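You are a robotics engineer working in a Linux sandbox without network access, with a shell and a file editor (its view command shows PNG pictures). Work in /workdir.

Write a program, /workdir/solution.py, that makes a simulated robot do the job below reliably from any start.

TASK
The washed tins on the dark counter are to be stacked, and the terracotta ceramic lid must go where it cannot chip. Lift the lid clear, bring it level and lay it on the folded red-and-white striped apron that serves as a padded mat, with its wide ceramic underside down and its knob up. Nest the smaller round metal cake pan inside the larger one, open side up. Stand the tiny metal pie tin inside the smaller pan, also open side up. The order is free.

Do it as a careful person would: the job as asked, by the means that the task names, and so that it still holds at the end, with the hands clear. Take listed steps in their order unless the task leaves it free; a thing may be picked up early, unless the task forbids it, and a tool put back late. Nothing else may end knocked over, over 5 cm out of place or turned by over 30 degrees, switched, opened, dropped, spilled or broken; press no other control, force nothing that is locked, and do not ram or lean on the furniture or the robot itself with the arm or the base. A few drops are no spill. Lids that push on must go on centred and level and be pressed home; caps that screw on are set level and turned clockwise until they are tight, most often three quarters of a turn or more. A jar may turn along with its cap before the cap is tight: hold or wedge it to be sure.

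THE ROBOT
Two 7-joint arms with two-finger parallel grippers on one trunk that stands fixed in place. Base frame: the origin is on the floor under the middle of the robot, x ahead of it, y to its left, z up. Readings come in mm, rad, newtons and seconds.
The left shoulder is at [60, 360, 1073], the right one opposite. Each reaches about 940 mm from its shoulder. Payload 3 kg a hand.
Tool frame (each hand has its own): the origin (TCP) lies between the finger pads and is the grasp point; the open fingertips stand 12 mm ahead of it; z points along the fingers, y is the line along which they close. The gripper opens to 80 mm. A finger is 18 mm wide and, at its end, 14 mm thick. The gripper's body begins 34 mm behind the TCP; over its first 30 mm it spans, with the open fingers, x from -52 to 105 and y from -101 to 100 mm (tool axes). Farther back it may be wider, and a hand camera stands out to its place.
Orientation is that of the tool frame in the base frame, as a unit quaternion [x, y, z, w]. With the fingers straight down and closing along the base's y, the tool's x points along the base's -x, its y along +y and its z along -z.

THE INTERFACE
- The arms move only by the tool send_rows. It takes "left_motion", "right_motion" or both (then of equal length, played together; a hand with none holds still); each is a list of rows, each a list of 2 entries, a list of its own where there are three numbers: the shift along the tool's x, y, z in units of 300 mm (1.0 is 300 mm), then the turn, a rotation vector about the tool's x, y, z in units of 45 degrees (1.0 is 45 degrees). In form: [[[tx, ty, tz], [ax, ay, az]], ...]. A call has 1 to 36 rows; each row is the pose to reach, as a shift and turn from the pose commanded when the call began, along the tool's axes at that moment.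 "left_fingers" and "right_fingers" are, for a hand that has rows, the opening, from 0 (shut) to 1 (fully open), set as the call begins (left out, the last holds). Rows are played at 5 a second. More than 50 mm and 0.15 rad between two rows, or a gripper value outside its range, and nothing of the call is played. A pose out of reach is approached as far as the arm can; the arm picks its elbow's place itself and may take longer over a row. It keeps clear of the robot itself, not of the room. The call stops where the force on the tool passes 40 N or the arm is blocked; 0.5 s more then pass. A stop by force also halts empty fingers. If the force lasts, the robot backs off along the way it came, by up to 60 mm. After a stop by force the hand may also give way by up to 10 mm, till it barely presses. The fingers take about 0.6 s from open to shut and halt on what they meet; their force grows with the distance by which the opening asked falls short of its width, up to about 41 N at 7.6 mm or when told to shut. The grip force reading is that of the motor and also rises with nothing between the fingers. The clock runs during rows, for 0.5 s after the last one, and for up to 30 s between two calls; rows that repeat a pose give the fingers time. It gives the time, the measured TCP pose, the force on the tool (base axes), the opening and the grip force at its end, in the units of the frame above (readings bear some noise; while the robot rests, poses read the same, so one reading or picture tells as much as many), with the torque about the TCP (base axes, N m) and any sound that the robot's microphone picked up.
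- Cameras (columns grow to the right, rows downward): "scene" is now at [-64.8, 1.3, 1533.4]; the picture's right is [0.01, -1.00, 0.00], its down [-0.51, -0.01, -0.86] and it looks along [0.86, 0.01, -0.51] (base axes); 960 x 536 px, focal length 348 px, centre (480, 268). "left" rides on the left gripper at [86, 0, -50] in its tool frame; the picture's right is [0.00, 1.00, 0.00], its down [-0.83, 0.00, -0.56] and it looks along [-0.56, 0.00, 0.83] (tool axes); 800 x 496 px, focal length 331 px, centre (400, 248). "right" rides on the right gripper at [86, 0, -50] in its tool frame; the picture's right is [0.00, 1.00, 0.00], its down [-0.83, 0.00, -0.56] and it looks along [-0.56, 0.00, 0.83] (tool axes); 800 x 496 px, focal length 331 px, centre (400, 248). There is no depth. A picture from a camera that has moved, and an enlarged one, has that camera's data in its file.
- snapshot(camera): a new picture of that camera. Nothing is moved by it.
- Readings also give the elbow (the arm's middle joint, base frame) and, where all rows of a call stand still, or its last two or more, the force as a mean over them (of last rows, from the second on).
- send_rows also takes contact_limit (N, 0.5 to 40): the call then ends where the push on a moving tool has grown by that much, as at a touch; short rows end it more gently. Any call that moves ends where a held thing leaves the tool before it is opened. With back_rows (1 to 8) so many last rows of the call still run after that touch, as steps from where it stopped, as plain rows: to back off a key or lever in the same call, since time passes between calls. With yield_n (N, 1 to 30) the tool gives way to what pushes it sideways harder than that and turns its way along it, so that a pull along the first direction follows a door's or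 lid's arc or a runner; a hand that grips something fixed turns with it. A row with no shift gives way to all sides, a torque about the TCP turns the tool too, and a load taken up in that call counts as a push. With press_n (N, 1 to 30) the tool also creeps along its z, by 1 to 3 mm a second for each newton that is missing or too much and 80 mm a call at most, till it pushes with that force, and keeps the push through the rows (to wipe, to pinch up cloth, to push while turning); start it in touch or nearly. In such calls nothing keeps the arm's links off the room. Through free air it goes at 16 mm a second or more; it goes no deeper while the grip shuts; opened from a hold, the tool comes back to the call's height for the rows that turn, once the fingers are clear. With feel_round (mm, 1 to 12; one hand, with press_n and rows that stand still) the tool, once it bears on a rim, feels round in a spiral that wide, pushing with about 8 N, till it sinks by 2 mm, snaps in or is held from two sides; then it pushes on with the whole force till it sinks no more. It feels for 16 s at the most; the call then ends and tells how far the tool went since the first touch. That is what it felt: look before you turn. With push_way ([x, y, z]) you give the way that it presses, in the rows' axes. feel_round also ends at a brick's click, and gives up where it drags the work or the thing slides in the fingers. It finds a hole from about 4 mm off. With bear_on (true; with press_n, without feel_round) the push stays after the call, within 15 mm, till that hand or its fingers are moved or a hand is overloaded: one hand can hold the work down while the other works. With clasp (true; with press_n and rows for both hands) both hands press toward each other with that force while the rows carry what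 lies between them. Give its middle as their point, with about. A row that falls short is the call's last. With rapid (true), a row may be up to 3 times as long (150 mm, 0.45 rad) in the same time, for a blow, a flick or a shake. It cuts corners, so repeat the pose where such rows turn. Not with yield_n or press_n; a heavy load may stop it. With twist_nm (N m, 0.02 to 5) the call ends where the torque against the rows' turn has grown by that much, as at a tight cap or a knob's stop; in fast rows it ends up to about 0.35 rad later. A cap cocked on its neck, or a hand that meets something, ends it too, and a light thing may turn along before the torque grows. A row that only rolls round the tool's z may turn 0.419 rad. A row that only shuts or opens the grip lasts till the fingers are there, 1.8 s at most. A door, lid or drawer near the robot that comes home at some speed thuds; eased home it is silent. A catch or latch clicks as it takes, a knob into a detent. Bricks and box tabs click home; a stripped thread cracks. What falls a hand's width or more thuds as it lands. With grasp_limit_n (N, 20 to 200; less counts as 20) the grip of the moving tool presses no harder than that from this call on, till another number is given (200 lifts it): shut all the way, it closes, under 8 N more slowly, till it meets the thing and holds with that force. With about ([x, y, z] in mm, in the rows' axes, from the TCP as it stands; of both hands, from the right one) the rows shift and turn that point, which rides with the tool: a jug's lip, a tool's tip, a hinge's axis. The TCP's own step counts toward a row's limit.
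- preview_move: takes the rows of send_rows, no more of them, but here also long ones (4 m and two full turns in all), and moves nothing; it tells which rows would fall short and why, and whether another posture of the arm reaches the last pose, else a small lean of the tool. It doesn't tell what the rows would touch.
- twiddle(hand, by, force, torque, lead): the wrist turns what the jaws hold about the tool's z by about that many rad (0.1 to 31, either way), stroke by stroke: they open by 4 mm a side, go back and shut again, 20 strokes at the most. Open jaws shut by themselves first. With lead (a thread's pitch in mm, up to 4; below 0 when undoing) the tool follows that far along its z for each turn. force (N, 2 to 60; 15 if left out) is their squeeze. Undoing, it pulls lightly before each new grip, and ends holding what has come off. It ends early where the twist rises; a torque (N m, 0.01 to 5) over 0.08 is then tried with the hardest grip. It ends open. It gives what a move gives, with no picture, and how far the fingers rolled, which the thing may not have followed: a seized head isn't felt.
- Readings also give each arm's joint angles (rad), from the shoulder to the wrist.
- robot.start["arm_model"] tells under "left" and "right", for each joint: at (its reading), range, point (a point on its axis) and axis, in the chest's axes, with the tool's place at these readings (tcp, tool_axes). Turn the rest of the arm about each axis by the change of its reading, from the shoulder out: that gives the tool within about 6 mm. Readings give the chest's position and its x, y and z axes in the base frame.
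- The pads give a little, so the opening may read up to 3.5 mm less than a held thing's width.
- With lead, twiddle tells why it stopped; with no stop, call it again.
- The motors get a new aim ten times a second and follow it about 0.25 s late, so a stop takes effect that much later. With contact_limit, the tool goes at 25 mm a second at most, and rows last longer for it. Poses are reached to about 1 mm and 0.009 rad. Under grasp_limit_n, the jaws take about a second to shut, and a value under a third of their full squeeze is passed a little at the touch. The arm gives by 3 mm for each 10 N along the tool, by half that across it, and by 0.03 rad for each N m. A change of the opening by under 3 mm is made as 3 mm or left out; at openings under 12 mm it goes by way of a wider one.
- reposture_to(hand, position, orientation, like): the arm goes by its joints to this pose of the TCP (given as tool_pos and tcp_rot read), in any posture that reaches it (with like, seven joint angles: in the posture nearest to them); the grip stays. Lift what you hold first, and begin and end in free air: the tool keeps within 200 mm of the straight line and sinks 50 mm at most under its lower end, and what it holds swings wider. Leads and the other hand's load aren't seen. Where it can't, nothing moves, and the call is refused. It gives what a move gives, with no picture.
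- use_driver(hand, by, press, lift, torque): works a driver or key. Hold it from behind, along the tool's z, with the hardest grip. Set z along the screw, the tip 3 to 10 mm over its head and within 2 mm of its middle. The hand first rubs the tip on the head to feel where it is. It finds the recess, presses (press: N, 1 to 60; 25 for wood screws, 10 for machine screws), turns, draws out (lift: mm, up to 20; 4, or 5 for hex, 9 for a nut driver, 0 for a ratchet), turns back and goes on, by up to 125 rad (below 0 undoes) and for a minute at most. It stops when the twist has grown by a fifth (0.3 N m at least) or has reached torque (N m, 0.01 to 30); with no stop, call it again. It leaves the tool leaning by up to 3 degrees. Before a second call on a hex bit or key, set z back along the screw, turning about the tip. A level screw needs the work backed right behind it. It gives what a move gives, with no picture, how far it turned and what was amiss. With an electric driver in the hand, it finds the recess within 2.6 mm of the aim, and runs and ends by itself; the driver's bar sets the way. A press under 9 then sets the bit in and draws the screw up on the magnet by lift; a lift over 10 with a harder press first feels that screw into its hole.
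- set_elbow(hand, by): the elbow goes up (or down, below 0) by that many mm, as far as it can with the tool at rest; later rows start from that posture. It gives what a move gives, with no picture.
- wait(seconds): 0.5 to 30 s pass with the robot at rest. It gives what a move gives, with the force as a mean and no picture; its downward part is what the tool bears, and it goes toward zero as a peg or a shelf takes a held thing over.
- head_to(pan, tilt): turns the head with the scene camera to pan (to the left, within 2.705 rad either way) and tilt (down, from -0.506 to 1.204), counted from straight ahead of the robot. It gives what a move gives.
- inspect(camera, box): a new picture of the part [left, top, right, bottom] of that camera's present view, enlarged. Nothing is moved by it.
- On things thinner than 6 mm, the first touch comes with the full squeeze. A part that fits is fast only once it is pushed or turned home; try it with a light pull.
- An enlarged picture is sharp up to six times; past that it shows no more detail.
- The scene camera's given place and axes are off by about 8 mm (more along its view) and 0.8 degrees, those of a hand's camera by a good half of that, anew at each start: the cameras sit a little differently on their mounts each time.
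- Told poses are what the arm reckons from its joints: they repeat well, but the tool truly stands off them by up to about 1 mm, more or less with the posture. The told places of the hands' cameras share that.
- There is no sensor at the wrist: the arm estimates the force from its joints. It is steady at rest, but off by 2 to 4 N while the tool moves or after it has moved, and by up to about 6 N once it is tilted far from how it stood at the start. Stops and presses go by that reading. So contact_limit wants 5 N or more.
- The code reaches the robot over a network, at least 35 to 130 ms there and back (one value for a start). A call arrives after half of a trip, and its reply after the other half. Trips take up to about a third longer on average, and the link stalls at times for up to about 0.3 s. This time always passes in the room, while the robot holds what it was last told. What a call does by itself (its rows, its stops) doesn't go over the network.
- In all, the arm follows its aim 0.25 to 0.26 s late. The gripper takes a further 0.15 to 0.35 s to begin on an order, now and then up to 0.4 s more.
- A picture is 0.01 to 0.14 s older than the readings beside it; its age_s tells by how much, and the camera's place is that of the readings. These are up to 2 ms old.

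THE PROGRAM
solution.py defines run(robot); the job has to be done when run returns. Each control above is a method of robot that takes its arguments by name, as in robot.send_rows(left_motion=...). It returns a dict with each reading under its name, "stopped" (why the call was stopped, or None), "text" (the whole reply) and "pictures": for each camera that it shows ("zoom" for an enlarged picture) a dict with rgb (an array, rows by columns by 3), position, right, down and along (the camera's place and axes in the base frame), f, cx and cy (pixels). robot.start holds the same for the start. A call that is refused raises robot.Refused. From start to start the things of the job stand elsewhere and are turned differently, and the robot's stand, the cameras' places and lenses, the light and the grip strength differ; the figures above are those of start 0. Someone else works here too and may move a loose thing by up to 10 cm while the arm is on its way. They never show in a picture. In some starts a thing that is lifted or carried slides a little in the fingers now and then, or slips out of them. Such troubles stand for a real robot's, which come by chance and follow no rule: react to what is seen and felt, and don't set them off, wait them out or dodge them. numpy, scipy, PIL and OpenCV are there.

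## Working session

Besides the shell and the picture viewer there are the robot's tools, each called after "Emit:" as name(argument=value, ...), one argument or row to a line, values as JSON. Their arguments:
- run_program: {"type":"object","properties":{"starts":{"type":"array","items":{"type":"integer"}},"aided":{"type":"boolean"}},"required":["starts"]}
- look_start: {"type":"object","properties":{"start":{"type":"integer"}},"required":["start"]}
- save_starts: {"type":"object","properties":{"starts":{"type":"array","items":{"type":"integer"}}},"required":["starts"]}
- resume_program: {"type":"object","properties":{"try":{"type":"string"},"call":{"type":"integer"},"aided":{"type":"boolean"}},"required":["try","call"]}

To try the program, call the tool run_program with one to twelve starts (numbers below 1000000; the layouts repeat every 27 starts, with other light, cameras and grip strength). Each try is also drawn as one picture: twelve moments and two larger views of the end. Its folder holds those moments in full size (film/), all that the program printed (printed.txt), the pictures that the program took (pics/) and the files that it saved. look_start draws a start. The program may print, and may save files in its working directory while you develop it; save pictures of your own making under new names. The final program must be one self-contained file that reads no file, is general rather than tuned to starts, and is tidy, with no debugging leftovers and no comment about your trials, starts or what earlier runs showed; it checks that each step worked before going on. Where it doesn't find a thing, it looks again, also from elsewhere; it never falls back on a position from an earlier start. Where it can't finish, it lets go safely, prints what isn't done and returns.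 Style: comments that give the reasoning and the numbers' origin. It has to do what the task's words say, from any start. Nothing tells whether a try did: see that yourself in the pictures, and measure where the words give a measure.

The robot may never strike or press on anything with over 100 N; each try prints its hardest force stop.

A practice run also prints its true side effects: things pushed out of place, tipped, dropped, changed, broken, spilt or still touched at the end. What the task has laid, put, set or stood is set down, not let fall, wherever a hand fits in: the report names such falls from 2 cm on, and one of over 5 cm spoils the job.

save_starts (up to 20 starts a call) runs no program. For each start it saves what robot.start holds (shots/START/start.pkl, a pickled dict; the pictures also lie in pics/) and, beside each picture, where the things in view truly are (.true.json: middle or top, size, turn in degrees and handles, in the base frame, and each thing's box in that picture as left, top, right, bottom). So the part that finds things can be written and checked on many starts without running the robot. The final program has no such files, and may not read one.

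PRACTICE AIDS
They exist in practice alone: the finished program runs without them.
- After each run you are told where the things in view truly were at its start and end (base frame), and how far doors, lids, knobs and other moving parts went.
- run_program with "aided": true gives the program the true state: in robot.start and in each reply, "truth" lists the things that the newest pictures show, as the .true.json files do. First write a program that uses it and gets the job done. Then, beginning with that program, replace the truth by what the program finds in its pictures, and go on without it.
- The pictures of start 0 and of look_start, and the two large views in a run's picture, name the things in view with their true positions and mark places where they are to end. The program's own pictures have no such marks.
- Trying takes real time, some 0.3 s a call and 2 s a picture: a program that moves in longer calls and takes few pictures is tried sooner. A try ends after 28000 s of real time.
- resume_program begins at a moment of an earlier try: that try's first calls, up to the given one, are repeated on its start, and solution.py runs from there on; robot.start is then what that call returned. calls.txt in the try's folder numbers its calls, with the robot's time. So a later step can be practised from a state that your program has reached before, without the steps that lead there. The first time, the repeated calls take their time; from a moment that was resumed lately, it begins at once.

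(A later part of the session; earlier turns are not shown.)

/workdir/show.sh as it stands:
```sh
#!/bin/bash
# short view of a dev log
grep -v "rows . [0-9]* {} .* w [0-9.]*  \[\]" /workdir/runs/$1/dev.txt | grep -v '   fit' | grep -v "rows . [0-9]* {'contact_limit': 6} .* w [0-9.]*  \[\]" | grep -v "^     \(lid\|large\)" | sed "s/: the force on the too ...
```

Emit:
resume_program(
  try="runs/008_start4",
  call=80,
  aided=true,
)

```text
start 4: the program ran to its end; ended at 640 s after 274 calls; force stops 0; side effects: none; picture: runs/014_start4/film.png
truly, at the start (base frame, mm): filter lid middle [666.0, -170.0, 993.0], turned 0.0 degrees; folded apron middle [805.0, -458.0, 915.0], turned -172.0 degrees; small cake pan middle [612.0, 47.0, 931.0], turned 19.0 degrees; empty pie tin middle [901.0, 154.0, 917.0], turned 46.0 degrees; dirty pan top [612.0, 47.0, 909.0], turned 19.0 degrees; cocoa tub lid middle [703.0, 315.0, 1086.0], turned 0.0 degrees; cocoa tub middle [703.0, 315.0, 996.0], turned 0.0 degrees; round cake pan middle [663.0, -170.0, 936.0], turned 0.0 degrees; yellow macaron drawer middle [899.0, -344.0, 1273.0], slid to 0.0 (shut 0.0, open 115.0); brown macaron drawer middle [899.0, -472.0, 1273.0], slid to 0.0 (shut 0.0, open 115.0); oats tub lid middle [728.0, 510.0, 1076.0], turned 0.0 degrees; purple butterfly drawer middle [899.0, -344.0, 1358.0], slid to 0.0 (shut 0.0, open 115.0); matchbox middle [583.0, 490.0, 914.0], turned 8.0 degrees; orange butterfly drawer middle [899.0, -472.0, 1358.0], slid to 0.0 (shut 0.0, open 115.0); green macaron drawer middle [899.0, -216.0, 1273.0], slid to 0.0 (shut 0.0, open 115.0); brown leaf drawer middle [899.0, -216.0, 1358.0], slid to 0.0 (shut 0.0, open 115.0)
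truly, at the end (base frame, mm): filter lid middle [802.0, -449.0, 952.0], turned -60.0 degrees; folded apron middle [805.0, -458.0, 915.0], turned -172.0 degrees; small cake pan middle [667.0, -173.0, 935.0], turned 19.0 degrees; round pan top [660.0, -168.0, 909.0], turned 0.0 degrees; empty pie tin middle [618.0, 46.0, 917.0], turned -28.0 degrees; dirty pan top [667.0, -173.0, 913.0], turned 19.0 degrees; cocoa tub lid middle [703.0, 315.0, 1086.0], turned 0.0 degrees; yellow macaron drawer middle [899.0, -344.0, 1273.0], slid to 0.0 (shut 0.0, open 115.0); brown macaron drawer middle [899.0, -472.0, 1273.0], slid to 0.0 (shut 0.0, open 115.0); purple butterfly drawer middle [899.0, -344.0, 1358.0], slid to 0.0 (shut 0.0, open 115.0); orange butterfly drawer middle [899.0, -472.0, 1358.0], slid to 0.0 (shut 0.0, open 115.0); red heart drawer middle [899.0, -344.0, 1443.0], slid to 0.0 (shut 0.0, open 115.0); white heart drawer middle [899.0, -472.0, 1443.0], slid to 0.0 (shut 0.0, open 115.0); cocoa tub middle [703.0, 315.0, 996.0], turned 0.0 degrees; green macaron drawer middle [899.0, -216.0, 1273.0], slid to 0.0 (shut 0.0, open 115.0); brown leaf drawer middle [899.0, -216.0, 1358.0], slid to 0.0 (shut 0.0, open 115.0)
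truly, parts that move: yellow macaron drawer slides from 0 (shut) to 115 (open) mm: 0 at the start, 0 to 0 on the way, 0 at the end; brown macaron drawer slides from 0 (shut) to 115 (open) mm: 0 at the start, 0 to 0 on the way, 0 at the end; purple butterfly drawer slides from 0 (shut) to 115 (open) mm: 0 at the start, 0 to 0 on the way, 0 at the end; orange butterfly drawer slides from 0 (shut) to 115 (open) mm: 0 at the start, 0 to 0 on the way, 0 at the end; green macaron drawer slides from 0 (shut) to 115 (open) mm: 0 at the start, 0 to 0 on the way, 0 at the end; brown leaf drawer slides from 0 (shut) to 115 (open) mm: 0 at the start, 0 to 0 on the way, 0 at the end; red heart drawer slides from 0 (shut) to 115 (open) mm: 0 at the start, 0 to 0 on the way, 0 at the end; white heart drawer slides from 0 (shut) to 115 (open) mm: 0 at the start, 0 to 0 on the way, 0 at the end
Setback: the small pan is not to be seen
Setback: the small pan is not to be seen
Setback: the small pan is not to be seen
Setback: the small pan is not to be seen
Setback: the small pan is not to be seen
Setback: the small pan is not to be seen
Setback: the small pan is not to be seen
Setback: the small pan is not to be seen
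Setback: the small pan is not to be seen
Setback: the small pan is not to be seen
Setback: the small pan is not to be seen
Setback: the small pan is not to be seen
Setback: the small pan is not to be seen
Not done: stand the pie tin in the small pan
```

```bash
cd /workdir && ./show.sh 014_start4 | head -44; ls runs/014_start4/pics | grep png | head -34 | tr '\n' ' '
```

```text
[0] resumed from /workdir/runs/008_start4/log.pkl
[2] survey 4s wall 1016.5 end -578.0 tub [705.2 316.3 903.9] ([ 803.5, -456. , 925. ]), yaw=9)
 small pan [ 668.8 -178.2 905.1] tilt 0.4 err [ 1.9 -5. -3.9] true tilt 0
 pie tin [874.8 215.3 905.3] tilt 0.9 err [ 1.7 -1.5 -0.2] true tilt 0
[2] plan pie tin ('hook', 'left', [0.35, 0.13, -0.93], array([829.8, 137.4, 905.3]), 0, 11)
[7] reach_for 23s pie tin [873.1 216.5 904.4] tilt 0.4 err [ 0.2 -0.5 -1.1] true tilt 0
[10] drag 10s pie tin [837.8 139.7 905.2] tilt 0.3 err [ 0.8 -0.3 -0.3] true tilt 0
[11] rows l 6 {'left_fingers': 1.0, 200} [844.8, 82.7, 928.4] F [-0.9, 1.7, 0.2] w 79.6 []
[13] move 45s pie tin
[16] survey 10s wall 1015.0 end -578.0 tub [705.1 316.7 902.7] ([ 802., -456., 925.]), yaw=9)
 small pan [ 667.3 -173.2 907.9] tilt 0.5 err [ 0.1 -0.1 -1.1] true tilt 0
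 pie tin [838.5 138.5 905.2] tilt 1.4 err [ 1.3 -1.2 -0.3] true tilt 0
[16] plan pie tin ('lift', 'left', [0.36, 0.35, -0.87], array([620., 42., 905.]), -49, 21)
[21] reach_for 23s pie tin [838. 138.7 904.6] tilt 0.7 err [ 1. -1.2 -0.9] true tilt 0
[22] rows l 6 {'left_fingers': 0.0, 20} [837.3, 140.1, 926.5] F [-0.5, 0.2, 1.9] w 62.1 []
[25] see_held 0s pie tin [837.2 138.4 926. ] tilt 1.4 err [ 0.4 -0.4 -0.5] true tilt 0
[25] see_goal 0s [620. 42. 905.]
[28] see_held 0s pie tin [622.6 40.5 924.3] tilt 0.9 err [ 0.5 -0.3 -0.2] true tilt 0
[28] see_goal 0s [620. 42. 905.]
[31] rows l 10 {'contact_limit': 6} [619.1, 43.4, 926.9] F [0.1, 1.0, 0.7] w 62.1 stopped in row 7 (left hand)
[32] rows l 6 {'contact_limit': 6} [619.1, 43.4, 926.9] F [-0.6, 0.8, 0.0] w 62.1 stopped in row 3 (left hand)
[34] see_held 0s pie tin [620.1 42.5 904.9] tilt 0.9 err [ 1. -0.3 -0.6] true tilt 0
[34] lower 12s True
[35] rows l 6 {'left_fingers': 1.0, 200} [619.2, 43.3, 926.9] F [-0.4, 0.7, -0.6] w 80.0 []
[37] move 70s pie tin
[40] survey 8s wall 1015.0 end -578.0 tub [704.7 316.2 903.2] ([ 802., -456., 925.]), yaw=9)
 small pan [ 667.2 -173.3 908. ] tilt 0.5 err [-0. -0.2 -1. ] true tilt 0
 pie tin [620. 42.9 904.8] tilt 0.8 err [ 0.9 0.1 -0.7] true tilt 0
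[40] plan pie tin ('lift', 'right', [0.0, 0.0, -1.0], array([ 667.2, -173.3, 912. ]), -9, 23)
[45] reach_for 19s pie tin [618.8 43.4 904.7] tilt 0.5 err [-0.1 0.4 -0.8] true tilt 0
[46] rows r 6 {'right_fingers': 0.0, 20} [619.6, 42.8, 931.0] F [0.1, 0.2, 1.3] w 66.5 []
[49] see_held 0s pie tin [618.7 43.4 987.5] tilt 0.3 err [-0.3 0.4 0. ] true tilt 0
[49] see_goal RAISED Setback('the small pan is not to be seen')
[51] rows r 10 {'contact_limit': 6} [619.3, 43.2, 931.1] F [0.6, -0.4, 0.0] w 66.5 stopped in row 9 (right hand)
[52] rows r 5 {'contact_limit': 6} [619.4, 43.3, 931.1] F [0.7, -0.8, 0.2] w 66.5 stopped in row 3 (right hand)
[53] rows r 6 {'right_fingers': 1.0, 200} [619.4, 43.3, 931.1] F [0.6, -0.9, 0.3] w 79.4 []
[55] move RAISED Setback('the small pan is not to be seen')
[58] survey 10s wall 1015.0 end -578.0 tub [704.9 316.6 903.1] ([ 802., -456., 925.]), yaw=9)
 small pan [ 667.2 -173.5 907.9] tilt 0.6 err [-0. -0.3 -1.1] true tilt 0
 pie tin [619.3 43.1 904.7] tilt 0.4 err [ 0.3 0.2 -0.8] true tilt 0
[58] plan pie tin ('lift', 'right', [0.0, 0.0, -1.0], array([ 667.2, -173.5, 911.9]), -9, 23)
[63] reach_for 19s pie tin [618.4 43.4 904.4] tilt 0.5 err [-0.5 0.4 -1.1] true tilt 0
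[64] rows r 6 {'right_fingers': 0.0, 20} [618.5, 42.9, 930.3] F [1.0, 0.3, 1.3] w 66.5 []
[67] see_held 0s pie tin [619.2 42.8 988.4] tilt 0.2 err [ 0.2 -0.2 0.9] true tilt 0
103_left.png 104_right.png 107_left.png 109_left.png 113_left.png 114_right.png 120_left.png 121_right.png 123_left.png 126_left.png 130_left.png 131_right.png 134_left.png 135_right.png 140_left.png 141_right.png 147_left.png 148_right.png 150_right.png 153_right.png 157_left.png 158_right.png 168_left.png 169_right.png 171_right.png 173_right.png 178_left.png 179_right.png 188_left.png 189_right.png 191_right.png 193_right.png 198_left.png 199_right.png 
```

```bash
cd /workdir && ls && wc -l src/*.py && cat src/1_base.py src/2_vision.py
```

```text
__pycache__
a.txt
b.txt
build.sh
dev.py
explib.py
kin0.py
mont.py
pics
polar.py
runs
shots
show.sh
solution.py
src
start0
t1.py
t10.py
t11.py
t12.py
t2.py
t3.py
t4.py
t5.py
t6.py
t7.py
t8.py
t9.py
t9_0.txt
t9_1.txt
t9_2.txt
t9_3.txt
tab.py
tail_collect.py
tail_dev.py
tail_pinch.py
tmp_m.png
v
  118 src/1_base.py
  290 src/2_vision.py
  300 src/3_arm.py
  216 src/4_plan.py
  376 src/5_job.py
 1300 total
"""Lay the terracotta lid on the apron, nest the cake pans and stand the pie tin in them.

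The hand cameras look down on the counter from two posts, and the outline of each thing is
fitted to the edges in both pictures. The first thing that is not where it belongs is then
moved: it is looked at again from close by before the grip, looked at in the hand and over
its goal, levelled, and set down by touch. A new survey follows every move, so a thing that
slipped or that someone shifted is simply taken up again. Every path is first tried on a
model of the arms and the room. Lengths are in mm, in the base frame.
"""
import copy
import itertools
from collections import namedtuple

import cv2
import numpy as np
from scipy.spatial.distance import cdist
from scipy.spatial.transform import Rotation

AHEAD, LEFT, UP = np.eye(3)
SIDES = {"left": 1, "right": -1}

# The furniture, measured from pictures. Its place is found anew at each start.
COUNTER = 905.0         # height of the top
COUNTER_DEPTH = 515.0   # from the wall to the front edge
CABINET_DEPTH = 193.0   # from the wall to the tips of the drawers' knobs
CABINET_FOOT = 1225.0
CABINET_END = 565.0     # its left side, from the counter's right end

# The folded apron is all but square; it lies 20 thick.
APRON_HALF = 100.0
APRON_TOP = COUNTER + 20.0

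Pose = namedtuple("Pose", "at axes")     # of a tool: TCP, and its axes as columns
Place = namedtuple("Place", "foot axis")  # of a round thing: middle of its underside, up axis
Mat = namedtuple("Mat", "foot yaw")      # of the apron: middle of its top, turn


class Setback(Exception):
    """A step did not work out; another survey and another try may mend it."""


def unit(v):
    return v / np.linalg.norm(v, axis=-1, keepdims=True)


def turn(vector):
    """The matrix of a rotation vector."""
    return cv2.Rodrigues(np.asarray(vector, float))[0]


def turn_vector(matrix):
    return cv2.Rodrigues(matrix)[0].ravel()


def yawed(degrees):
    return turn(UP * np.radians(degrees))


def leaning(axis):
    """The shortest turn that takes the vertical to this axis."""
    pivot = np.array([-axis[1], axis[0], 0.0])
    sine = np.linalg.norm(pivot)
    return turn(pivot * np.arctan2(sine, axis[2]) / max(sine, 1e-9))


def tilt_of(place):
    return np.degrees(np.arccos(min(1.0, place.axis[2])))


def droop(shape, place):
    """How far a tilted thing's edge hangs below its middle."""
    return shape.radius * np.hypot(*place.axis[:2])


def apart(a, b):
    """The level distance between two points."""
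    return float(np.hypot(a[0] - b[0], a[1] - b[1]))


def standing(x, y, z):
    return Place(np.array([x, y, z], float), UP)


def circle(radius, height, count=96):
    angle = np.arange(count) * 2 * np.pi / count
    return np.c_[radius * np.cos(angle), radius * np.sin(angle), np.full(count, height)]


def rounded_box(half_x, half_y, height):
    """A tub's outline: a superellipse of the fifth order."""
    ray = circle(1.0, 0.0)
    length = (np.abs(ray[:, :2] / [half_x, half_y]) ** 5).sum(axis=1, keepdims=True) ** -0.2
    return ray * length + UP * height


class Shape:
    """A thing as the cameras see it: the rings that can form its outline.

    look names the picture channel in which it stands out; grain is how far off a guess may
    be and still lie on its rim band, which sets the step of the search.
    """

    def __init__(self, name, radius, height, rings, look="light", grain=3.0):
        self.name, self.radius, self.height = name, radius, height
        self.rings, self.look, self.grain = np.array(rings), look, grain
        self.tangents = unit(np.roll(rings[0], -1, 0) - np.roll(rings[0], 1, 0))


# Sizes as measured in close pictures. The lid's skirt narrows upward, so either its lower
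# or its upper edge is the outline, by the way it is looked at.
LID = Shape("lid", 96.0, 54.0, [circle(96.3, 0.5), circle(90.6, 12.2)], "clay", 8.0)
LID_TIERS = (96, 24), (65, 36), (22, 54)   # radius and height of its edge, dome and knob
LARGE = Shape("large pan", 104.0, 62.0, [circle(103.7, 61.4)])
SMALL = Shape("small pan", 84.0, 52.0, [circle(83.7, 51.6)])
TIN = Shape("pie tin", 34.0, 23.0, [circle(33.9, 23.1)])
TUB_HALF, TUB_CORNER = (98.5, 88.0), 35.0
TUB = Shape("cocoa tub", 110.0, 186.0, [rounded_box(*TUB_HALF, height) for height in (176.5, 184.0)], grain=5.0)
PAN_FLOOR = 4.0   # thickness of either pan's bottom


# ---------------------------------------------------------------------------- seeing

class View:
    """One picture with its camera; pixels that something covers read as NaN.

    error is the camera's mounting error in its own axes (shift, then turn); blockers are
    the robot's parts as balls (x, y, z, radius).
    """

    def __init__(self, picture, side, error, blockers):
        told = np.array([picture["right"], picture["down"], picture["along"]], float)
        self.side = side
        self.eye = np.asarray(picture["position"], float) + error[:3] @ told
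        self.axes = turn(error[3:]).T @ told
        self.f = picture["f"]
        self.centre = np.array([picture["cx"], picture["cy"]]) - 0.5
        rgb = cv2.GaussianBlur(picture["rgb"].astype(np.float32), (0, 0), 0.8)
        r, g, b = cv2.split(rgb)
        # Both the lid and the apron are strongly red, but green exceeds blue by about 0.27
        # of that in the terracotta and by nothing in the cloth, whatever the light.
        vivid = r - np.maximum(g, b) > 0.38 * (r + 10)
        self.orange = vivid & (g - b > 0.15 * (r - b))
        self.red = vivid & (g - b < 0.12 * (r - b))
        self.channels = {
            "light": np.log((r + g + b) / 3 + 25),
            "clay": np.clip(np.minimum(r - g, 2.7 * (g - b)) / 50, 0, 1.3),
        }
        self.covered = self.shadow_of_balls(blockers)

    def shadow_of_balls(self, balls):
        rows, columns = self.red.shape
        u, v = np.meshgrid(np.arange(2, columns, 4), np.arange(2, rows, 4))
        rays = unit(np.dstack([u - self.centre[0], v - self.centre[1], np.full(u.shape, self.f)]))
        offset = (balls[:, :3] - self.eye) @ self.axes.T
        distance = np.linalg.norm(offset, axis=1)
        outside = distance > balls[:, 3] + 12   # leaves out the camera's own housing
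        graze = np.sqrt(distance[outside] ** 2 - balls[outside, 3] ** 2)
        hit = (np.float32(rays) @ np.float32(offset[outside] / graze[:, None]).T > 1).any(axis=2)
        return cv2.resize(np.uint8(hit), (columns, rows), interpolation=cv2.INTER_NEAREST) > 0

    def shadow_of(self, shape, place, margin=2.0):
        """The pixels in which this thing shows."""
        hull = np.vstack([circle(0.87 * shape.radius, 0.0, 24),
                          circle(shape.radius + margin, shape.rings[-1, 0, 2], 24)])
        points = place.foot + hull @ leaning(place.axis).T
        points = points[(points - self.eye) @ self.axes[2] > 10]
        mask = np.zeros(self.red.shape, np.uint8)
        if len(points) > 2:
            cv2.fillConvexPoly(mask, cv2.convexHull(np.int32(self.pixels(points))), 1)
        return mask > 0

    def pixels(self, points):
        local = np.float32(points - self.eye) @ np.float32(self.axes.T)
        depth = np.maximum(local[..., 2:], 1e-2)
        return np.float32(self.centre) + np.float32(self.f) * local[..., :2] / depth

    def image(self, channel, hidden=False):
        return np.where(self.covered | hidden, np.float32("nan"), np.float32(channel))

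    def sample(self, image, points):
        """The image's values at a two-dimensional array of points in the room."""
        return cv2.remap(image, np.clip(self.pixels(points), -9, 9999), None, cv2.INTER_LINEAR,
                         borderValue=float("nan"))


class Sighting:
    """A fitted place, with the edges that bear it out.

    slopes and misses are, for each such edge, how it moves with the five numbers of a place
    and how far it lies off; share is their part of the outline in view, extent their number
    in whole outlines.
    """

    def __init__(self, place, slopes, misses, share, extent):
        self.place, self.slopes, self.misses = place, slopes, misses
        self.share, self.extent = share, extent

    @property
    def sure(self):
        return self.share > 0.6 and self.extent > 0.3


def numbers_of(place):
    return np.r_[place.foot, place.axis[:2]]


def place_of(numbers):
    lean = numbers[3:] / max(1.0, np.linalg.norm(numbers[3:]) / 0.95)
    return Place(numbers[:3], np.r_[lean, np.sqrt(1 - lean @ lean)])


def outline(shape, place, eye):
    """The thing's outline from this eye, and at each point the outward way across it."""
    frame = leaning(place.axis)
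    rings = place.foot + shape.rings @ frame.T
    rays = unit(rings - eye)
    outward = unit(np.cross(rays[0], shape.tangents @ frame.T))
    outermost = np.argmax((rays * outward).sum(axis=2), axis=0)
    return rings[outermost, np.arange(len(outward))], outward


def edges_near(shape, place, view, image, reach):
    """For each outline point in view: its slopes, and the three best edges within reach."""
    points, outward = outline(shape, place, view.eye)
    pixel = (points - view.eye) @ view.axes[2] / view.f
    half_step = np.maximum(0.4, 1.3 * pixel)
    offsets = np.linspace(-reach, reach, 101)
    inner, outer = (view.sample(image, points[:, None] + outward[:, None]
                                * (offsets + sign * half_step[:, None])[..., None])
                    for sign in (-1, 1))
    seen = np.isfinite(inner - outer)[:, 50]
    drop = np.nan_to_num(inner - outer)[seen]
    # A rim is mostly lighter than what lies round it; the reverse counts for less.
    strength = np.maximum(drop, -0.6 * drop) if shape.look == "light" else np.maximum(drop, 0)
    strength[:, 1:-1] *= (strength[:, 1:-1] >= strength[:, :-2]) & (strength[:, 1:-1] > strength[:, 2:])
    strength[:, [0, -1]] = 0
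    best = np.argsort(-strength, axis=1)[:, :3]
    # Grain makes steps of up to 0.05; any step above 0.25 is a plain edge.
    weights = np.clip((np.take_along_axis(strength, best, 1) - 0.05) / 0.2, 0, 1)
    found = offsets[best]
    if shape.look == "light":   # its logarithm draws an edge up to a pixel toward the dark side
        found = found - np.clip(np.take_along_axis(drop, best, 1), -1, 1) * 0.8 * pixel[seen, None]
    pivots = np.cross(points - place.foot, outward)
    return np.c_[outward, pivots[:, 1], -pivots[:, 0]][seen], found, weights


def fit(shape, guess, views, spread, reach=12.0, hidden=None):
    """Fit a thing's place to the edges in the views.

    spread tells how far the guess may be off: sideways, in height, and in tilt (rad).
    Rims come with other edges close beside them, so the first round tries many small sets
    of edges and keeps the place that most others agree with; least squares does the rest.
    """
    images = [view.image(view.channels[shape.look], hidden(view) if hidden else False)
              for view in views]
    firmness = 0.5 / np.array(spread, float)[[0, 0, 1, 2, 2]]   # an edge is good to 0.5 mm
    prior = np.diag(firmness ** 2)
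    numbers = numbers_of(guess)
    random = np.random.default_rng(0)
    for window in (reach, min(reach, 5.0), 3.0):
        found = [edges_near(shape, place_of(numbers), view, image, window)
                 for view, image in zip(views, images)]
        slopes, offsets, weights = (np.vstack(part) for part in zip(*found))
        if np.count_nonzero(weights) < 12:
            return Sighting(guess, slopes[:0], np.zeros(0), 0.0, 0.0)
        back = numbers_of(guess) - numbers
        step = np.zeros(5)
        if window > 3.0:
            drawn = random.choice(weights.size, (500, 6), p=weights.ravel() / weights.sum(dtype=float))
            rows = slopes[drawn // 3]
            steps = np.linalg.solve(
                rows.transpose(0, 2, 1) @ rows + prior,
                (np.einsum("nij,ni->nj", rows, offsets.ravel()[drawn]) + prior @ back)[..., None])[..., 0]
            steps[0] = 0
            agreement = weights * np.exp(-0.5 * (((steps @ slopes.T)[..., None] - offsets) / 1.2) ** 2)
            step = steps[np.argmax(agreement.max(axis=2).sum(axis=1)
                                   - 4 * (((steps - back) * firmness) ** 2).sum(axis=1))]
        for tolerance in (1.8, 1.3, 1.0, 1.0):
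            misses = offsets - (slopes @ step)[:, None]
            trust = weights * np.exp(-0.5 * (misses / tolerance) ** 2)
            chosen = np.arange(len(trust)), trust.argmax(axis=1)
            # Neighbouring edges err together: five count as one.
            weighted = slopes.T * trust[chosen] / 5
            step = np.linalg.solve(weighted @ slopes + prior, weighted @ offsets[chosen] + prior @ back)
        numbers = numbers + step
    misses = offsets[chosen] - slopes @ step
    good = (np.abs(misses) < 1.4) & (weights[chosen] > 0.15)
    return Sighting(place_of(numbers), slopes[good], misses[good], good.mean(),
                    good.sum() / len(shape.tangents))


def candidates(shape, views, area, stances, hidden=None, either=False, count=4):
    """The places in an area (x from, to, y from, to) where a rim is likeliest.

    stances lists the heights and axes to try. A place scores by how much lighter it is just
    inside its rim than just outside; with either, darker counts too.
    """
    x, y = np.meshgrid(np.arange(area[0], area[1], shape.grain),
                       np.arange(area[2], area[3], shape.grain), indexing="ij")
    images = [view.image(view.channels[shape.look], hidden(view) if hidden else False)
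              for view in views]
    ring = shape.rings[0, ::4]
    across = shape.grain * unit(ring * [1, 1, 0])
    scores = np.zeros((len(stances),) + x.shape, np.float32)
    for score, (height, axis) in zip(scores, stances):
        feet = np.dstack([x, y, np.full(x.shape, height)])
        frame = leaning(axis)
        for view, image in zip(views, images):
            for inner, outer in zip((ring - across) @ frame.T, (ring + across) @ frame.T):
                drop = np.nan_to_num(view.sample(image, feet + inner) - view.sample(image, feet + outer))
                score += np.tanh((np.abs(drop) if either else drop) / 0.35)
    places = []
    for _ in range(count):
        k, i, j = np.unravel_index(scores.argmax(), scores.shape)
        places.append(Place(np.array([x[i, j], y[i, j], stances[k][0]]), stances[k][1]))
        scores[:, max(0, i - 3):i + 4, max(0, j - 3):j + 4] = -99
    return places


def best_fit(shape, guesses, views, spread, hidden=None):
    """The best sure sighting that grows from any of the guesses, or None."""
    sightings = [fit(shape, guess, views, spread, hidden=hidden) for guess in guesses]
    return max((s for s in sightings if s.sure), key=lambda s: s.share ** 3 * s.extent, default=None)


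def find_apron(views, area, hidden, near=None):
    """Lay a square over the red cloth, so that it takes in no pixel that is plainly not cloth.

    Covered pixels count for nothing, so the corners that show round the lid are enough.
    """
    cell = 3.0
    x, y = np.meshgrid(np.arange(area[0] - 100, area[1] + 50, cell),
                       np.arange(area[2] - 100, area[3], cell), indexing="ij")
    top = np.dstack([x, y, np.full(x.shape, APRON_TOP - 4)])
    evidence = np.zeros(x.shape, np.float32)
    for view in views:
        lid = cv2.dilate(np.uint8(view.orange), np.ones((5, 5))) > 0
        red = view.sample(view.image(view.red, lid | hidden(view)), top)
        # Closing over 15 mm takes in the white stripes.
        cloth = cv2.morphologyEx(np.uint8(red > 0.5), cv2.MORPH_CLOSE, np.ones((5, 5)))
        evidence += np.where(np.isnan(red), 0, 2 * np.float32(cloth) - 1)
    u, v = np.meshgrid(*[np.arange(-48, 49) * cell] * 2, indexing="ij")
    # Where the evidence leaves play, the place known so far decides.
    pull = 0.0 if near is None else 0.3 * np.hypot(x - near.foot[0], y - near.foot[1])
    best_score, best = -np.inf, None
    for yaw in range(0, 90, 3):
        c, s = np.cos(np.radians(yaw)), np.sin(np.radians(yaw))
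        square = np.maximum(np.abs(c * u + s * v), np.abs(c * v - s * u)) < APRON_HALF
        score = cv2.filter2D(evidence, -1, np.float32(square), borderType=cv2.BORDER_CONSTANT) - pull
        at = np.unravel_index(score.argmax(), score.shape)
        if score[at] > best_score:
            best_score, best = score[at], Mat(np.array([x[at], y[at], APRON_TOP]), yaw)
    return best if best_score * cell ** 2 > 800 else None   # about half of one corner


def counter_edge(views, line, way, span):
    """How far along way from this line of points the dark top ends, or None."""
    distances = np.arange(span[0], span[1], 1.5)
    points = line[None] + distances[:, None, None] * way
    drops = []
    for view in views:
        cloth = cv2.dilate(np.uint8(view.red | view.orange), np.ones((11, 11))) > 0
        image = view.image(view.channels["light"], cloth)
        # The least of three steps: a grout line or a soft sheen does not pass all of them.
        drops.append(np.min([view.sample(image, points + way * gap) - view.sample(image, points - way * gap)
                             for gap in (3, 9, 18)], axis=0))
    score = np.tanh(np.nan_to_num(np.hstack(drops)) / 0.4).sum(axis=1)
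    return distances[score.argmax()] if score.max() > 0.25 * len(line) else None


def mounting_errors(sightings):
    """How each hand camera truly sits, from sightings of the same things from many sides.

    sightings lists (view, shape, sighting). A mounting error moves all that a view shows
    rigidly, and differently as the hand turns, so the errors and the things' true places
    come out of one linear fit. Pan and tin stand level on the counter, which fixes heights.
    """
    shapes = list({shape.name: shape for _, shape, _ in sightings}.values())
    size = 12 + 5 * len(shapes)
    # A camera is off by about 3 mm and 0.005 rad along each axis.
    rows = [np.eye(size)[:12] / np.tile([3, 3, 3, 0.005, 0.005, 0.005], 2)[:, None]]
    aims = [np.zeros(12)]
    for k, shape in enumerate(shapes):
        if shape is not LID:
            firm = 1 / np.array([0.5, 0.005, 0.005])
            rows.append(np.eye(size)[14 + 5 * k:17 + 5 * k] * firm[:, None])
            aims.append(np.array([COUNTER, 0, 0]) * firm)
    known = len(rows)
    for view, shape, sighting in sightings:
        foot, axis = sighting.place
        motion = np.zeros((5, 6))
        motion[:3, :3] = view.axes.T
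        motion[:3, 3:] = np.cross(view.axes, foot - view.eye).T
        motion[3:, 3:] = np.cross(view.axes, axis).T[:2]
        block = np.zeros((len(sighting.slopes), size))
        camera, thing = 6 * list(SIDES).index(view.side), 12 + 5 * shapes.index(shape)
        block[:, camera:camera + 6] = -sighting.slopes @ motion
        block[:, thing:thing + 5] = sighting.slopes
        rows.append(block)
        aims.append(sighting.misses + sighting.slopes @ numbers_of(sighting.place))
    # A thing that was shifted between two pictures leaves large misses, and fades out.
    weights = np.ones(len(rows))
    for _ in range(12):
        solution = np.linalg.lstsq(np.vstack([w * r for w, r in zip(weights, rows)]),
                                   np.concatenate([w * a for w, a in zip(weights, aims)]), rcond=None)[0]
        weights[known:] = [1 / (1 + np.mean((r @ solution - a) ** 2) / 1.5)
                           for r, a in zip(rows[known:], aims[known:])]
    return dict(zip(SIDES, solution[:12].reshape(2, 6)))
```

```bash
cd /workdir && cat src/3_arm.py
```

```text
# ---------------------------------------------------------------------------- moving

FINGERS_DOWN = np.diag([-1.0, 1.0, -1.0])
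CAMERA = np.array([86.0, 0.0, -50.0])   # in the tool frame
OPEN = 80.0
SHUT = 1.5   # the pan's wall, the thinnest thing held, reads 3

# The left hand and last link as balls (x, y, z, radius) in the tool frame: the gripper's body,
# the box and the camera on it, the nose and the cable opposite, and the wrist up to its cap.
# The right hand is its mirror image.
HAND = np.array([(x, y, -46, 12) for x in (-10, 10) for y in range(-91, 92, 14)]
                + [(0, y, -80, 31) for y in range(-75, 76, 25)]
                + [(-47, -11, -48, 6), (-47, 11, -48, 6), (-37, 0, -64, 20), (52, 0, -66, 18), (90, 0, -58, 21)]
                + [(0, 78, -126, 30), (0, -62, -110, 11), (0, -88, -108, 11)]
                + [(0, 0, z, 50) for z in (-130, -170, -207, -243)], float)
# A finger from its tip up, with y counted from its pad.
FINGER = np.array([(0, 7, 4, 10), (0, 7, -4, 10), (0, 11, -13, 12), (0, 14, -24, 14)], float)


def tool_axes(heading, tilt, spin):
    """Fingers down, tipped by tilt toward heading, then spun about themselves (degrees).

    At spin 0 the camera trails the fingers; at 180 it is beyond them and looks back.
    """
    return (yawed(heading) @ turn(-LEFT * np.radians(tilt)) @ FINGERS_DOWN @ yawed(spin))


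def raised(pose, by):
    return Pose(pose.at + by * UP, pose.axes)


def backed(pose, by):
    return Pose(pose.at - by * pose.axes[:, 2], pose.axes)


def carrying(pose, place, foot, swing):
    """The tool pose that brings a thing held at this pose level to foot, swung round."""
    change = yawed(swing) @ leaning(place.axis).T
    return Pose(foot + change @ (pose.at - place.foot), change @ pose.axes)


class Arm:
    """One arm: its readings, a model of its links, its camera and its moves."""

    def __init__(self, robot, side):
        self.robot, self.side, self.sign = robot, side, SIDES[side]
        model, chest = robot.start["arm_model"][side], np.array(robot.start["chest position"])
        self.model_angles = np.array(model["at"])
        self.model_points = chest + model["point"]
        self.model_pivots = unit(np.array(model["axis"]))
        self.model_tool = Pose(chest + model["tcp"], np.array(model["tool_axes"]).T)
        self.ranges = np.array(model["range"])
        self.camera_error = np.zeros(6)
        self.read(robot.start)

    def read(self, reply):
        self.pose = Pose(np.array(reply[f"{self.side}_tool_pos"]),
                         Rotation.from_quat(reply[f"{self.side}_tcp_rot"]).as_matrix())
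        self.angles = np.array(reply[f"{self.side}_joint angles"])
        self.width = reply[f"{self.side}_grip_width"]

    def heading(self, point):
        """The direction from the shoulder to a point, in degrees."""
        x, y, _ = point - self.model_points[0]
        return np.degrees(np.arctan2(y, x))

    def may_reach(self, pose):
        """A quick test: the wrist's centre is 207 behind the TCP and 88 off the tool's axis."""
        behind = pose.at - 207 * pose.axes[:, 2] - self.model_points[0]
        along = behind @ pose.axes[:, 2]
        return np.hypot(along, np.sqrt(behind @ behind - along ** 2) - 88) < 716

    def chain(self, angles):
        """The tool's pose, and a point and the axis of each joint."""
        frame, shift = np.eye(3), np.zeros(3)
        points, pivots = np.empty((2, 7, 3))
        for k, change in enumerate(angles - self.model_angles):
            points[k], pivots[k] = frame @ self.model_points[k] + shift, frame @ self.model_pivots[k]
            frame = frame @ turn(self.model_pivots[k] * change)
            shift = points[k] - frame @ self.model_points[k]
        return Pose(frame @ self.model_tool.at + shift, frame @ self.model_tool.axes), points, pivots

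    def follow(self, angles, poses, margin):
        """The joint angles along these poses, or None where one comes within margin of its end.

        The arm settles its spare joint by the least motion, and so does this model.
        """
        low, high = (self.ranges + [margin, -margin]).T
        low[3] = 0.55 + margin / 2   # the elbow is straight at 0.47, and the arm shuns that
        # A joint that is past its margin already may stay there while the arm leaves.
        low, high = np.minimum(low, angles - 0.03), np.maximum(high, angles + 0.03)
        track = [angles]
        for goal in poses:
            for _ in range(3):
                tool, points, pivots = self.chain(angles)
                slopes = np.vstack([np.cross(pivots, tool.at - points).T / 300, pivots.T])
                miss = np.r_[(goal.at - tool.at) / 300, turn_vector(goal.axes @ tool.axes.T)]
                angles = angles + slopes.T @ np.linalg.solve(slopes @ slopes.T + 1e-5 * np.eye(6), miss)
            if miss @ miss > 1e-4 or np.abs(angles - track[-1]).max() > 0.45 or ((angles < low) | (angles > high)).any():
                return None
            track.append(angles)
        return track[1:]

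    def hand_balls(self, pose, width=OPEN):
        finger = FINGER + [0, width / 2, 0, 0]
        balls = np.vstack([HAND * [1, self.sign, 1, 1], finger, finger * [1, -1, 1, 1]])
        return np.c_[pose.at + balls[:, :3] @ pose.axes.T, balls[:, 3]]

    def balls(self, angles, width):
        """The arm from the shoulder to the fingertips, as balls in the base frame."""
        tool, points, pivots = self.chain(angles)
        # The forearm is round at the elbow and runs on as a bar along the wrist's inner side.
        back, inward = self.sign * pivots[4], -self.sign * pivots[5]
        forearm = np.array([(0, 0, 55), (0, 45, 52), (0, 85, 42), (45, 85, 40), (90, 80, 40), (135, 65, 45),
                            (180, 35, 55), (230, 10, 62), (280, 0, 62), (330, 0, 62), (384, 0, 62)])
        upper = np.linspace(points[0], points[2], 5)
        elbow = points[3] + np.outer([-50, 50], pivots[3])
        return np.vstack([self.hand_balls(tool, width),
                          np.c_[points[4] + forearm[:, :2] @ [back, inward], forearm[:, 2]],
                          np.c_[np.vstack([upper, elbow]), np.full(7, 70)]])

    def line(self, start, goal, step=40.0):
        """Poses along a straight move, a row apart.

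        Lean and twist change evenly, the twist by the way that the last joint allows: its
        range is centred 75 degrees to the arm's own side.
        """
        ends = []
        for pose in (start, goal):
            lean = leaning(-pose.axes[:, 2])
            rest = FINGERS_DOWN @ lean.T @ pose.axes
            middle = self.sign * np.radians(75)
            twist = (np.arctan2(rest[1, 0], rest[0, 0]) - middle + np.pi) % (2 * np.pi) - np.pi + middle
            ends.append(np.r_[pose.at, turn_vector(lean), twist])
        change = ends[1] - ends[0]
        turning = np.linalg.norm(change[3:6]) + abs(change[6])
        count = int(max(np.linalg.norm(change[:3]) / step, turning / min(0.12, step / 250))) + 1
        return [Pose(v[:3], turn(v[3:6]) @ FINGERS_DOWN @ turn(UP * v[6]))
                for v in np.linspace(ends[0], ends[1], count + 1)[1:]]

    def play(self, poses, **options):
        """Move through the poses; tells why the arm stopped early, or gives None."""
        for first in range(0, len(poses), 22):   # 22 rows turn by less than half a turn
            at, axes = self.pose
            rows = [[((pose.at - at) @ axes / 300).tolist(),
                     (turn_vector(axes.T @ pose.axes) / (np.pi / 4)).tolist()]
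                    for pose in poses[first:first + 22]]
            reply = self.robot.send_rows(**{f"{self.side}_motion": rows + rows[-1:]}, **options)
            self.read(reply)
            if reply["stopped"]:
                return reply["stopped"]
        return None

    def set_fingers(self, width, **options):
        """Open or shut in place; five rows give the fingers their time."""
        self.play([self.pose] * 5, **{f"{self.side}_fingers": width / OPEN}, **options)

    def feel_toward(self, goal, step):
        """Move straight and slowly till the goal or a touch; tells whether it touched.

        The force reading shifts by some newtons as the arm sets off, so only a second stop
        at the same place counts as a touch.
        """
        for _ in range(5):
            before = self.pose.at
            stopped = self.play(self.line(self.pose, goal, step), contact_limit=6)
            if not stopped:
                return False
            if np.linalg.norm(self.pose.at - before) < 3.0 or "left the tool" in stopped:
                break
        return True


class Kitchen:
    """What is known of the room and the things in it."""

    def __init__(self):
        self.wall = self.right_end = self.tub = self.apron = None
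        self.places = {}   # by shape

    def area(self):
        """Where on the counter a thing of the job can stand."""
        return self.wall - COUNTER_DEPTH, self.wall, self.right_end, self.tub.foot[1]

    def boxes(self):
        """The fixed obstacles, each as its low and high corner and a rounding seen from above."""
        far = 9999.0
        # The fingertips work close over the top, whose height is well known: it is given 15.
        boxes = [((-far, -far, -far), (far, far, COUNTER - 15), 0)]
        if self.wall is not None:
            x, y, _ = self.tub.foot
            long, short = np.array(TUB_HALF) - TUB_CORNER
            boxes += [((self.wall, -far, -far), (far, far, far), 0),
                      ((self.wall - CABINET_DEPTH, self.right_end, CABINET_FOOT),
                       (far, self.right_end + CABINET_END, far), 0),
                      ((x - long, y - short, 0), (x + long, far, COUNTER + TUB.height), TUB_CORNER),
                      # More tubs stand beside and behind the first, one with a jar on it.
                      ((x, y + 15, 0), (far, far, COUNTER + 195), TUB_CORNER),
                      ((x + 170, y + 30, 0), (far, far, COUNTER + 370), 0)]
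        return boxes

    def gap(self, balls, ignored=()):
        """How far these balls keep from everything but the ignored things."""
        centres, gaps = balls[:, :3], []
        for low, high, rounding in self.boxes():
            x, y, z = (centres - np.clip(centres, low, high)).T
            gaps.append(np.hypot(np.maximum(np.hypot(x, y) - rounding, 0), z))
        for shape, place in self.places.items():
            if shape not in ignored:
                x, y, z = ((centres - place.foot) @ leaning(place.axis)).T
                # These are placed to 2 mm, better than the furniture, and so are given 3.
                gaps += [np.hypot(np.maximum(np.hypot(x, y) - radius, 0), np.maximum(z - height, 0)) + 3
                         for radius, height in (LID_TIERS if shape is LID else [(shape.radius, shape.height)])]
        return (np.min(gaps, axis=0) - balls[:, 3]).min()

    def room_at(self, spot):
        """How far a spot on the counter is from everything but the tin."""
        x, y, _ = np.abs((spot - self.apron.foot) @ yawed(self.apron.yaw)) - APRON_HALF
        fixed = self.gap(np.r_[spot + 150 * UP, 0][None], ignored=self.places)   # at the tubs' height
        return min(np.hypot(max(x, 0), max(y, 0)), fixed,
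                   *(apart(spot, self.places[shape].foot) - shape.radius for shape in (LID, LARGE, SMALL)))

    def goal_of(self, shape):
        """Where the thing's foot belongs; the lid keeps 14 mm off the wall."""
        if shape is LID:
            return np.minimum(self.apron.foot, [self.wall - LID.radius - 14, np.inf, np.inf])
        return self.places[LARGE if shape is SMALL else SMALL].foot + PAN_FLOOR * UP

    def carry_height(self, shape, start, goal):
        """The lowest height at which a thing clears by 20 mm what lies on its straight way."""
        way = np.linspace(start, goal, 30)[:, :2]
        tops = [start[2], goal[2]]
        for other, place in self.places.items():
            if other is not shape and np.hypot(*(way - place.foot[:2]).T).min() < shape.radius + other.radius + 15:
                tops.append(place.foot[2] + other.height + droop(other, place))
        return max(tops) + 20.0


# Gaps between the arm and the room. Its model and the things' places are good to about 5 mm,
# the least that a path may leave; past 16 the search for a better grip ends.
ROOMY, AMPLE, FAIR, TIGHT = 20.0, 16.0, 12.0, 5.0


class Rehearsal:
    """An arm's moves, tried on the model: where they end and the least gap that they leave.

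    The model foretells a joint to about 0.1 rad, so a plan for many moves keeps a wider
    margin to the joints' ends than the one move that comes next.
    """

    def __init__(self, kitchen, arm, other, margin=0.18):
        self.kitchen, self.arm, self.margin = kitchen, arm, margin
        self.other = other.balls(other.angles, other.width)
        self.pose, self.angles, self.gap, self.poses = arm.pose, arm.angles, np.inf, []

    def straight(self, goal, width=OPEN, ignored=(), load=None, step=40.0):
        """This rehearsal, carried on by a straight move; load is a held thing's balls."""
        after = copy.copy(self)
        poses = self.arm.line(self.pose, goal, step)
        track = self.arm.follow(self.angles, poses, self.margin) if self.gap > -np.inf else None
        if track is None:
            after.gap = -np.inf
            return after
        balls = np.vstack([self.arm.balls(angles, width) for angles in track] + [
            np.c_[pose.at + load[:, :3] @ pose.axes.T, load[:, 3]] for pose in poses if load is not None])
        between = cdist(balls[:, :3], self.other[:, :3]) - balls[:, 3:] - self.other[:, 3]
        # The arms stop short of each other by themselves, so they are given more room.
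        after.gap = min(self.gap, self.kitchen.gap(balls, ignored), between.min() - 20)
        after.pose, after.angles, after.poses = goal, track[-1], self.poses + poses
        return after

    def travel(self, goal, ignored=(), detours=0):
        """Carried on by the first roomy way to the goal, or else by the clearest.

        The usual ways go by a corner over or before the lower end. Only if none of them will
        do, so many detours are tried, by poses drawn at random near that end.
        """
        low, high = sorted((self.pose, goal), key=lambda pose: pose.at[2])
        x, y, z = low.at
        near, inward = min(x, high.at[0]), y - 120 * self.arm.sign
        corners = [Pose(np.array(at), low.axes) for at in (
            (x, y, high.at[2]), low.at - 150 * low.axes[:, 2], (near, y, z + 120), (near, inward, z + 120),
            (near, inward, z + 20), (near - 100, high.at[1], high.at[2]))]
        random = np.random.default_rng(0)
        others = (Pose(random.normal(low.at + [-30, 0, 80], 80), turn(random.normal(0, 0.4, 3)) @ low.axes)
                  for _ in range(detours))
        best = self.straight(goal, ignored=ignored)
        # The lower end itself bounds the gap of every way.
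        ample = min(ROOMY, self.gap, self.kitchen.gap(self.arm.hand_balls(low), ignored) - 1)
        for vias, enough in ((corners, ample), (others, min(ample, 2 * TIGHT))):
            for via in vias:
                if best.gap >= enough:
                    break
                way = self.straight(via, ignored=ignored)
                if way.gap > best.gap + 1:
                    way = way.straight(goal, ignored=ignored)
                    best = way if way.gap > best.gap + 1 else best
        return best
```

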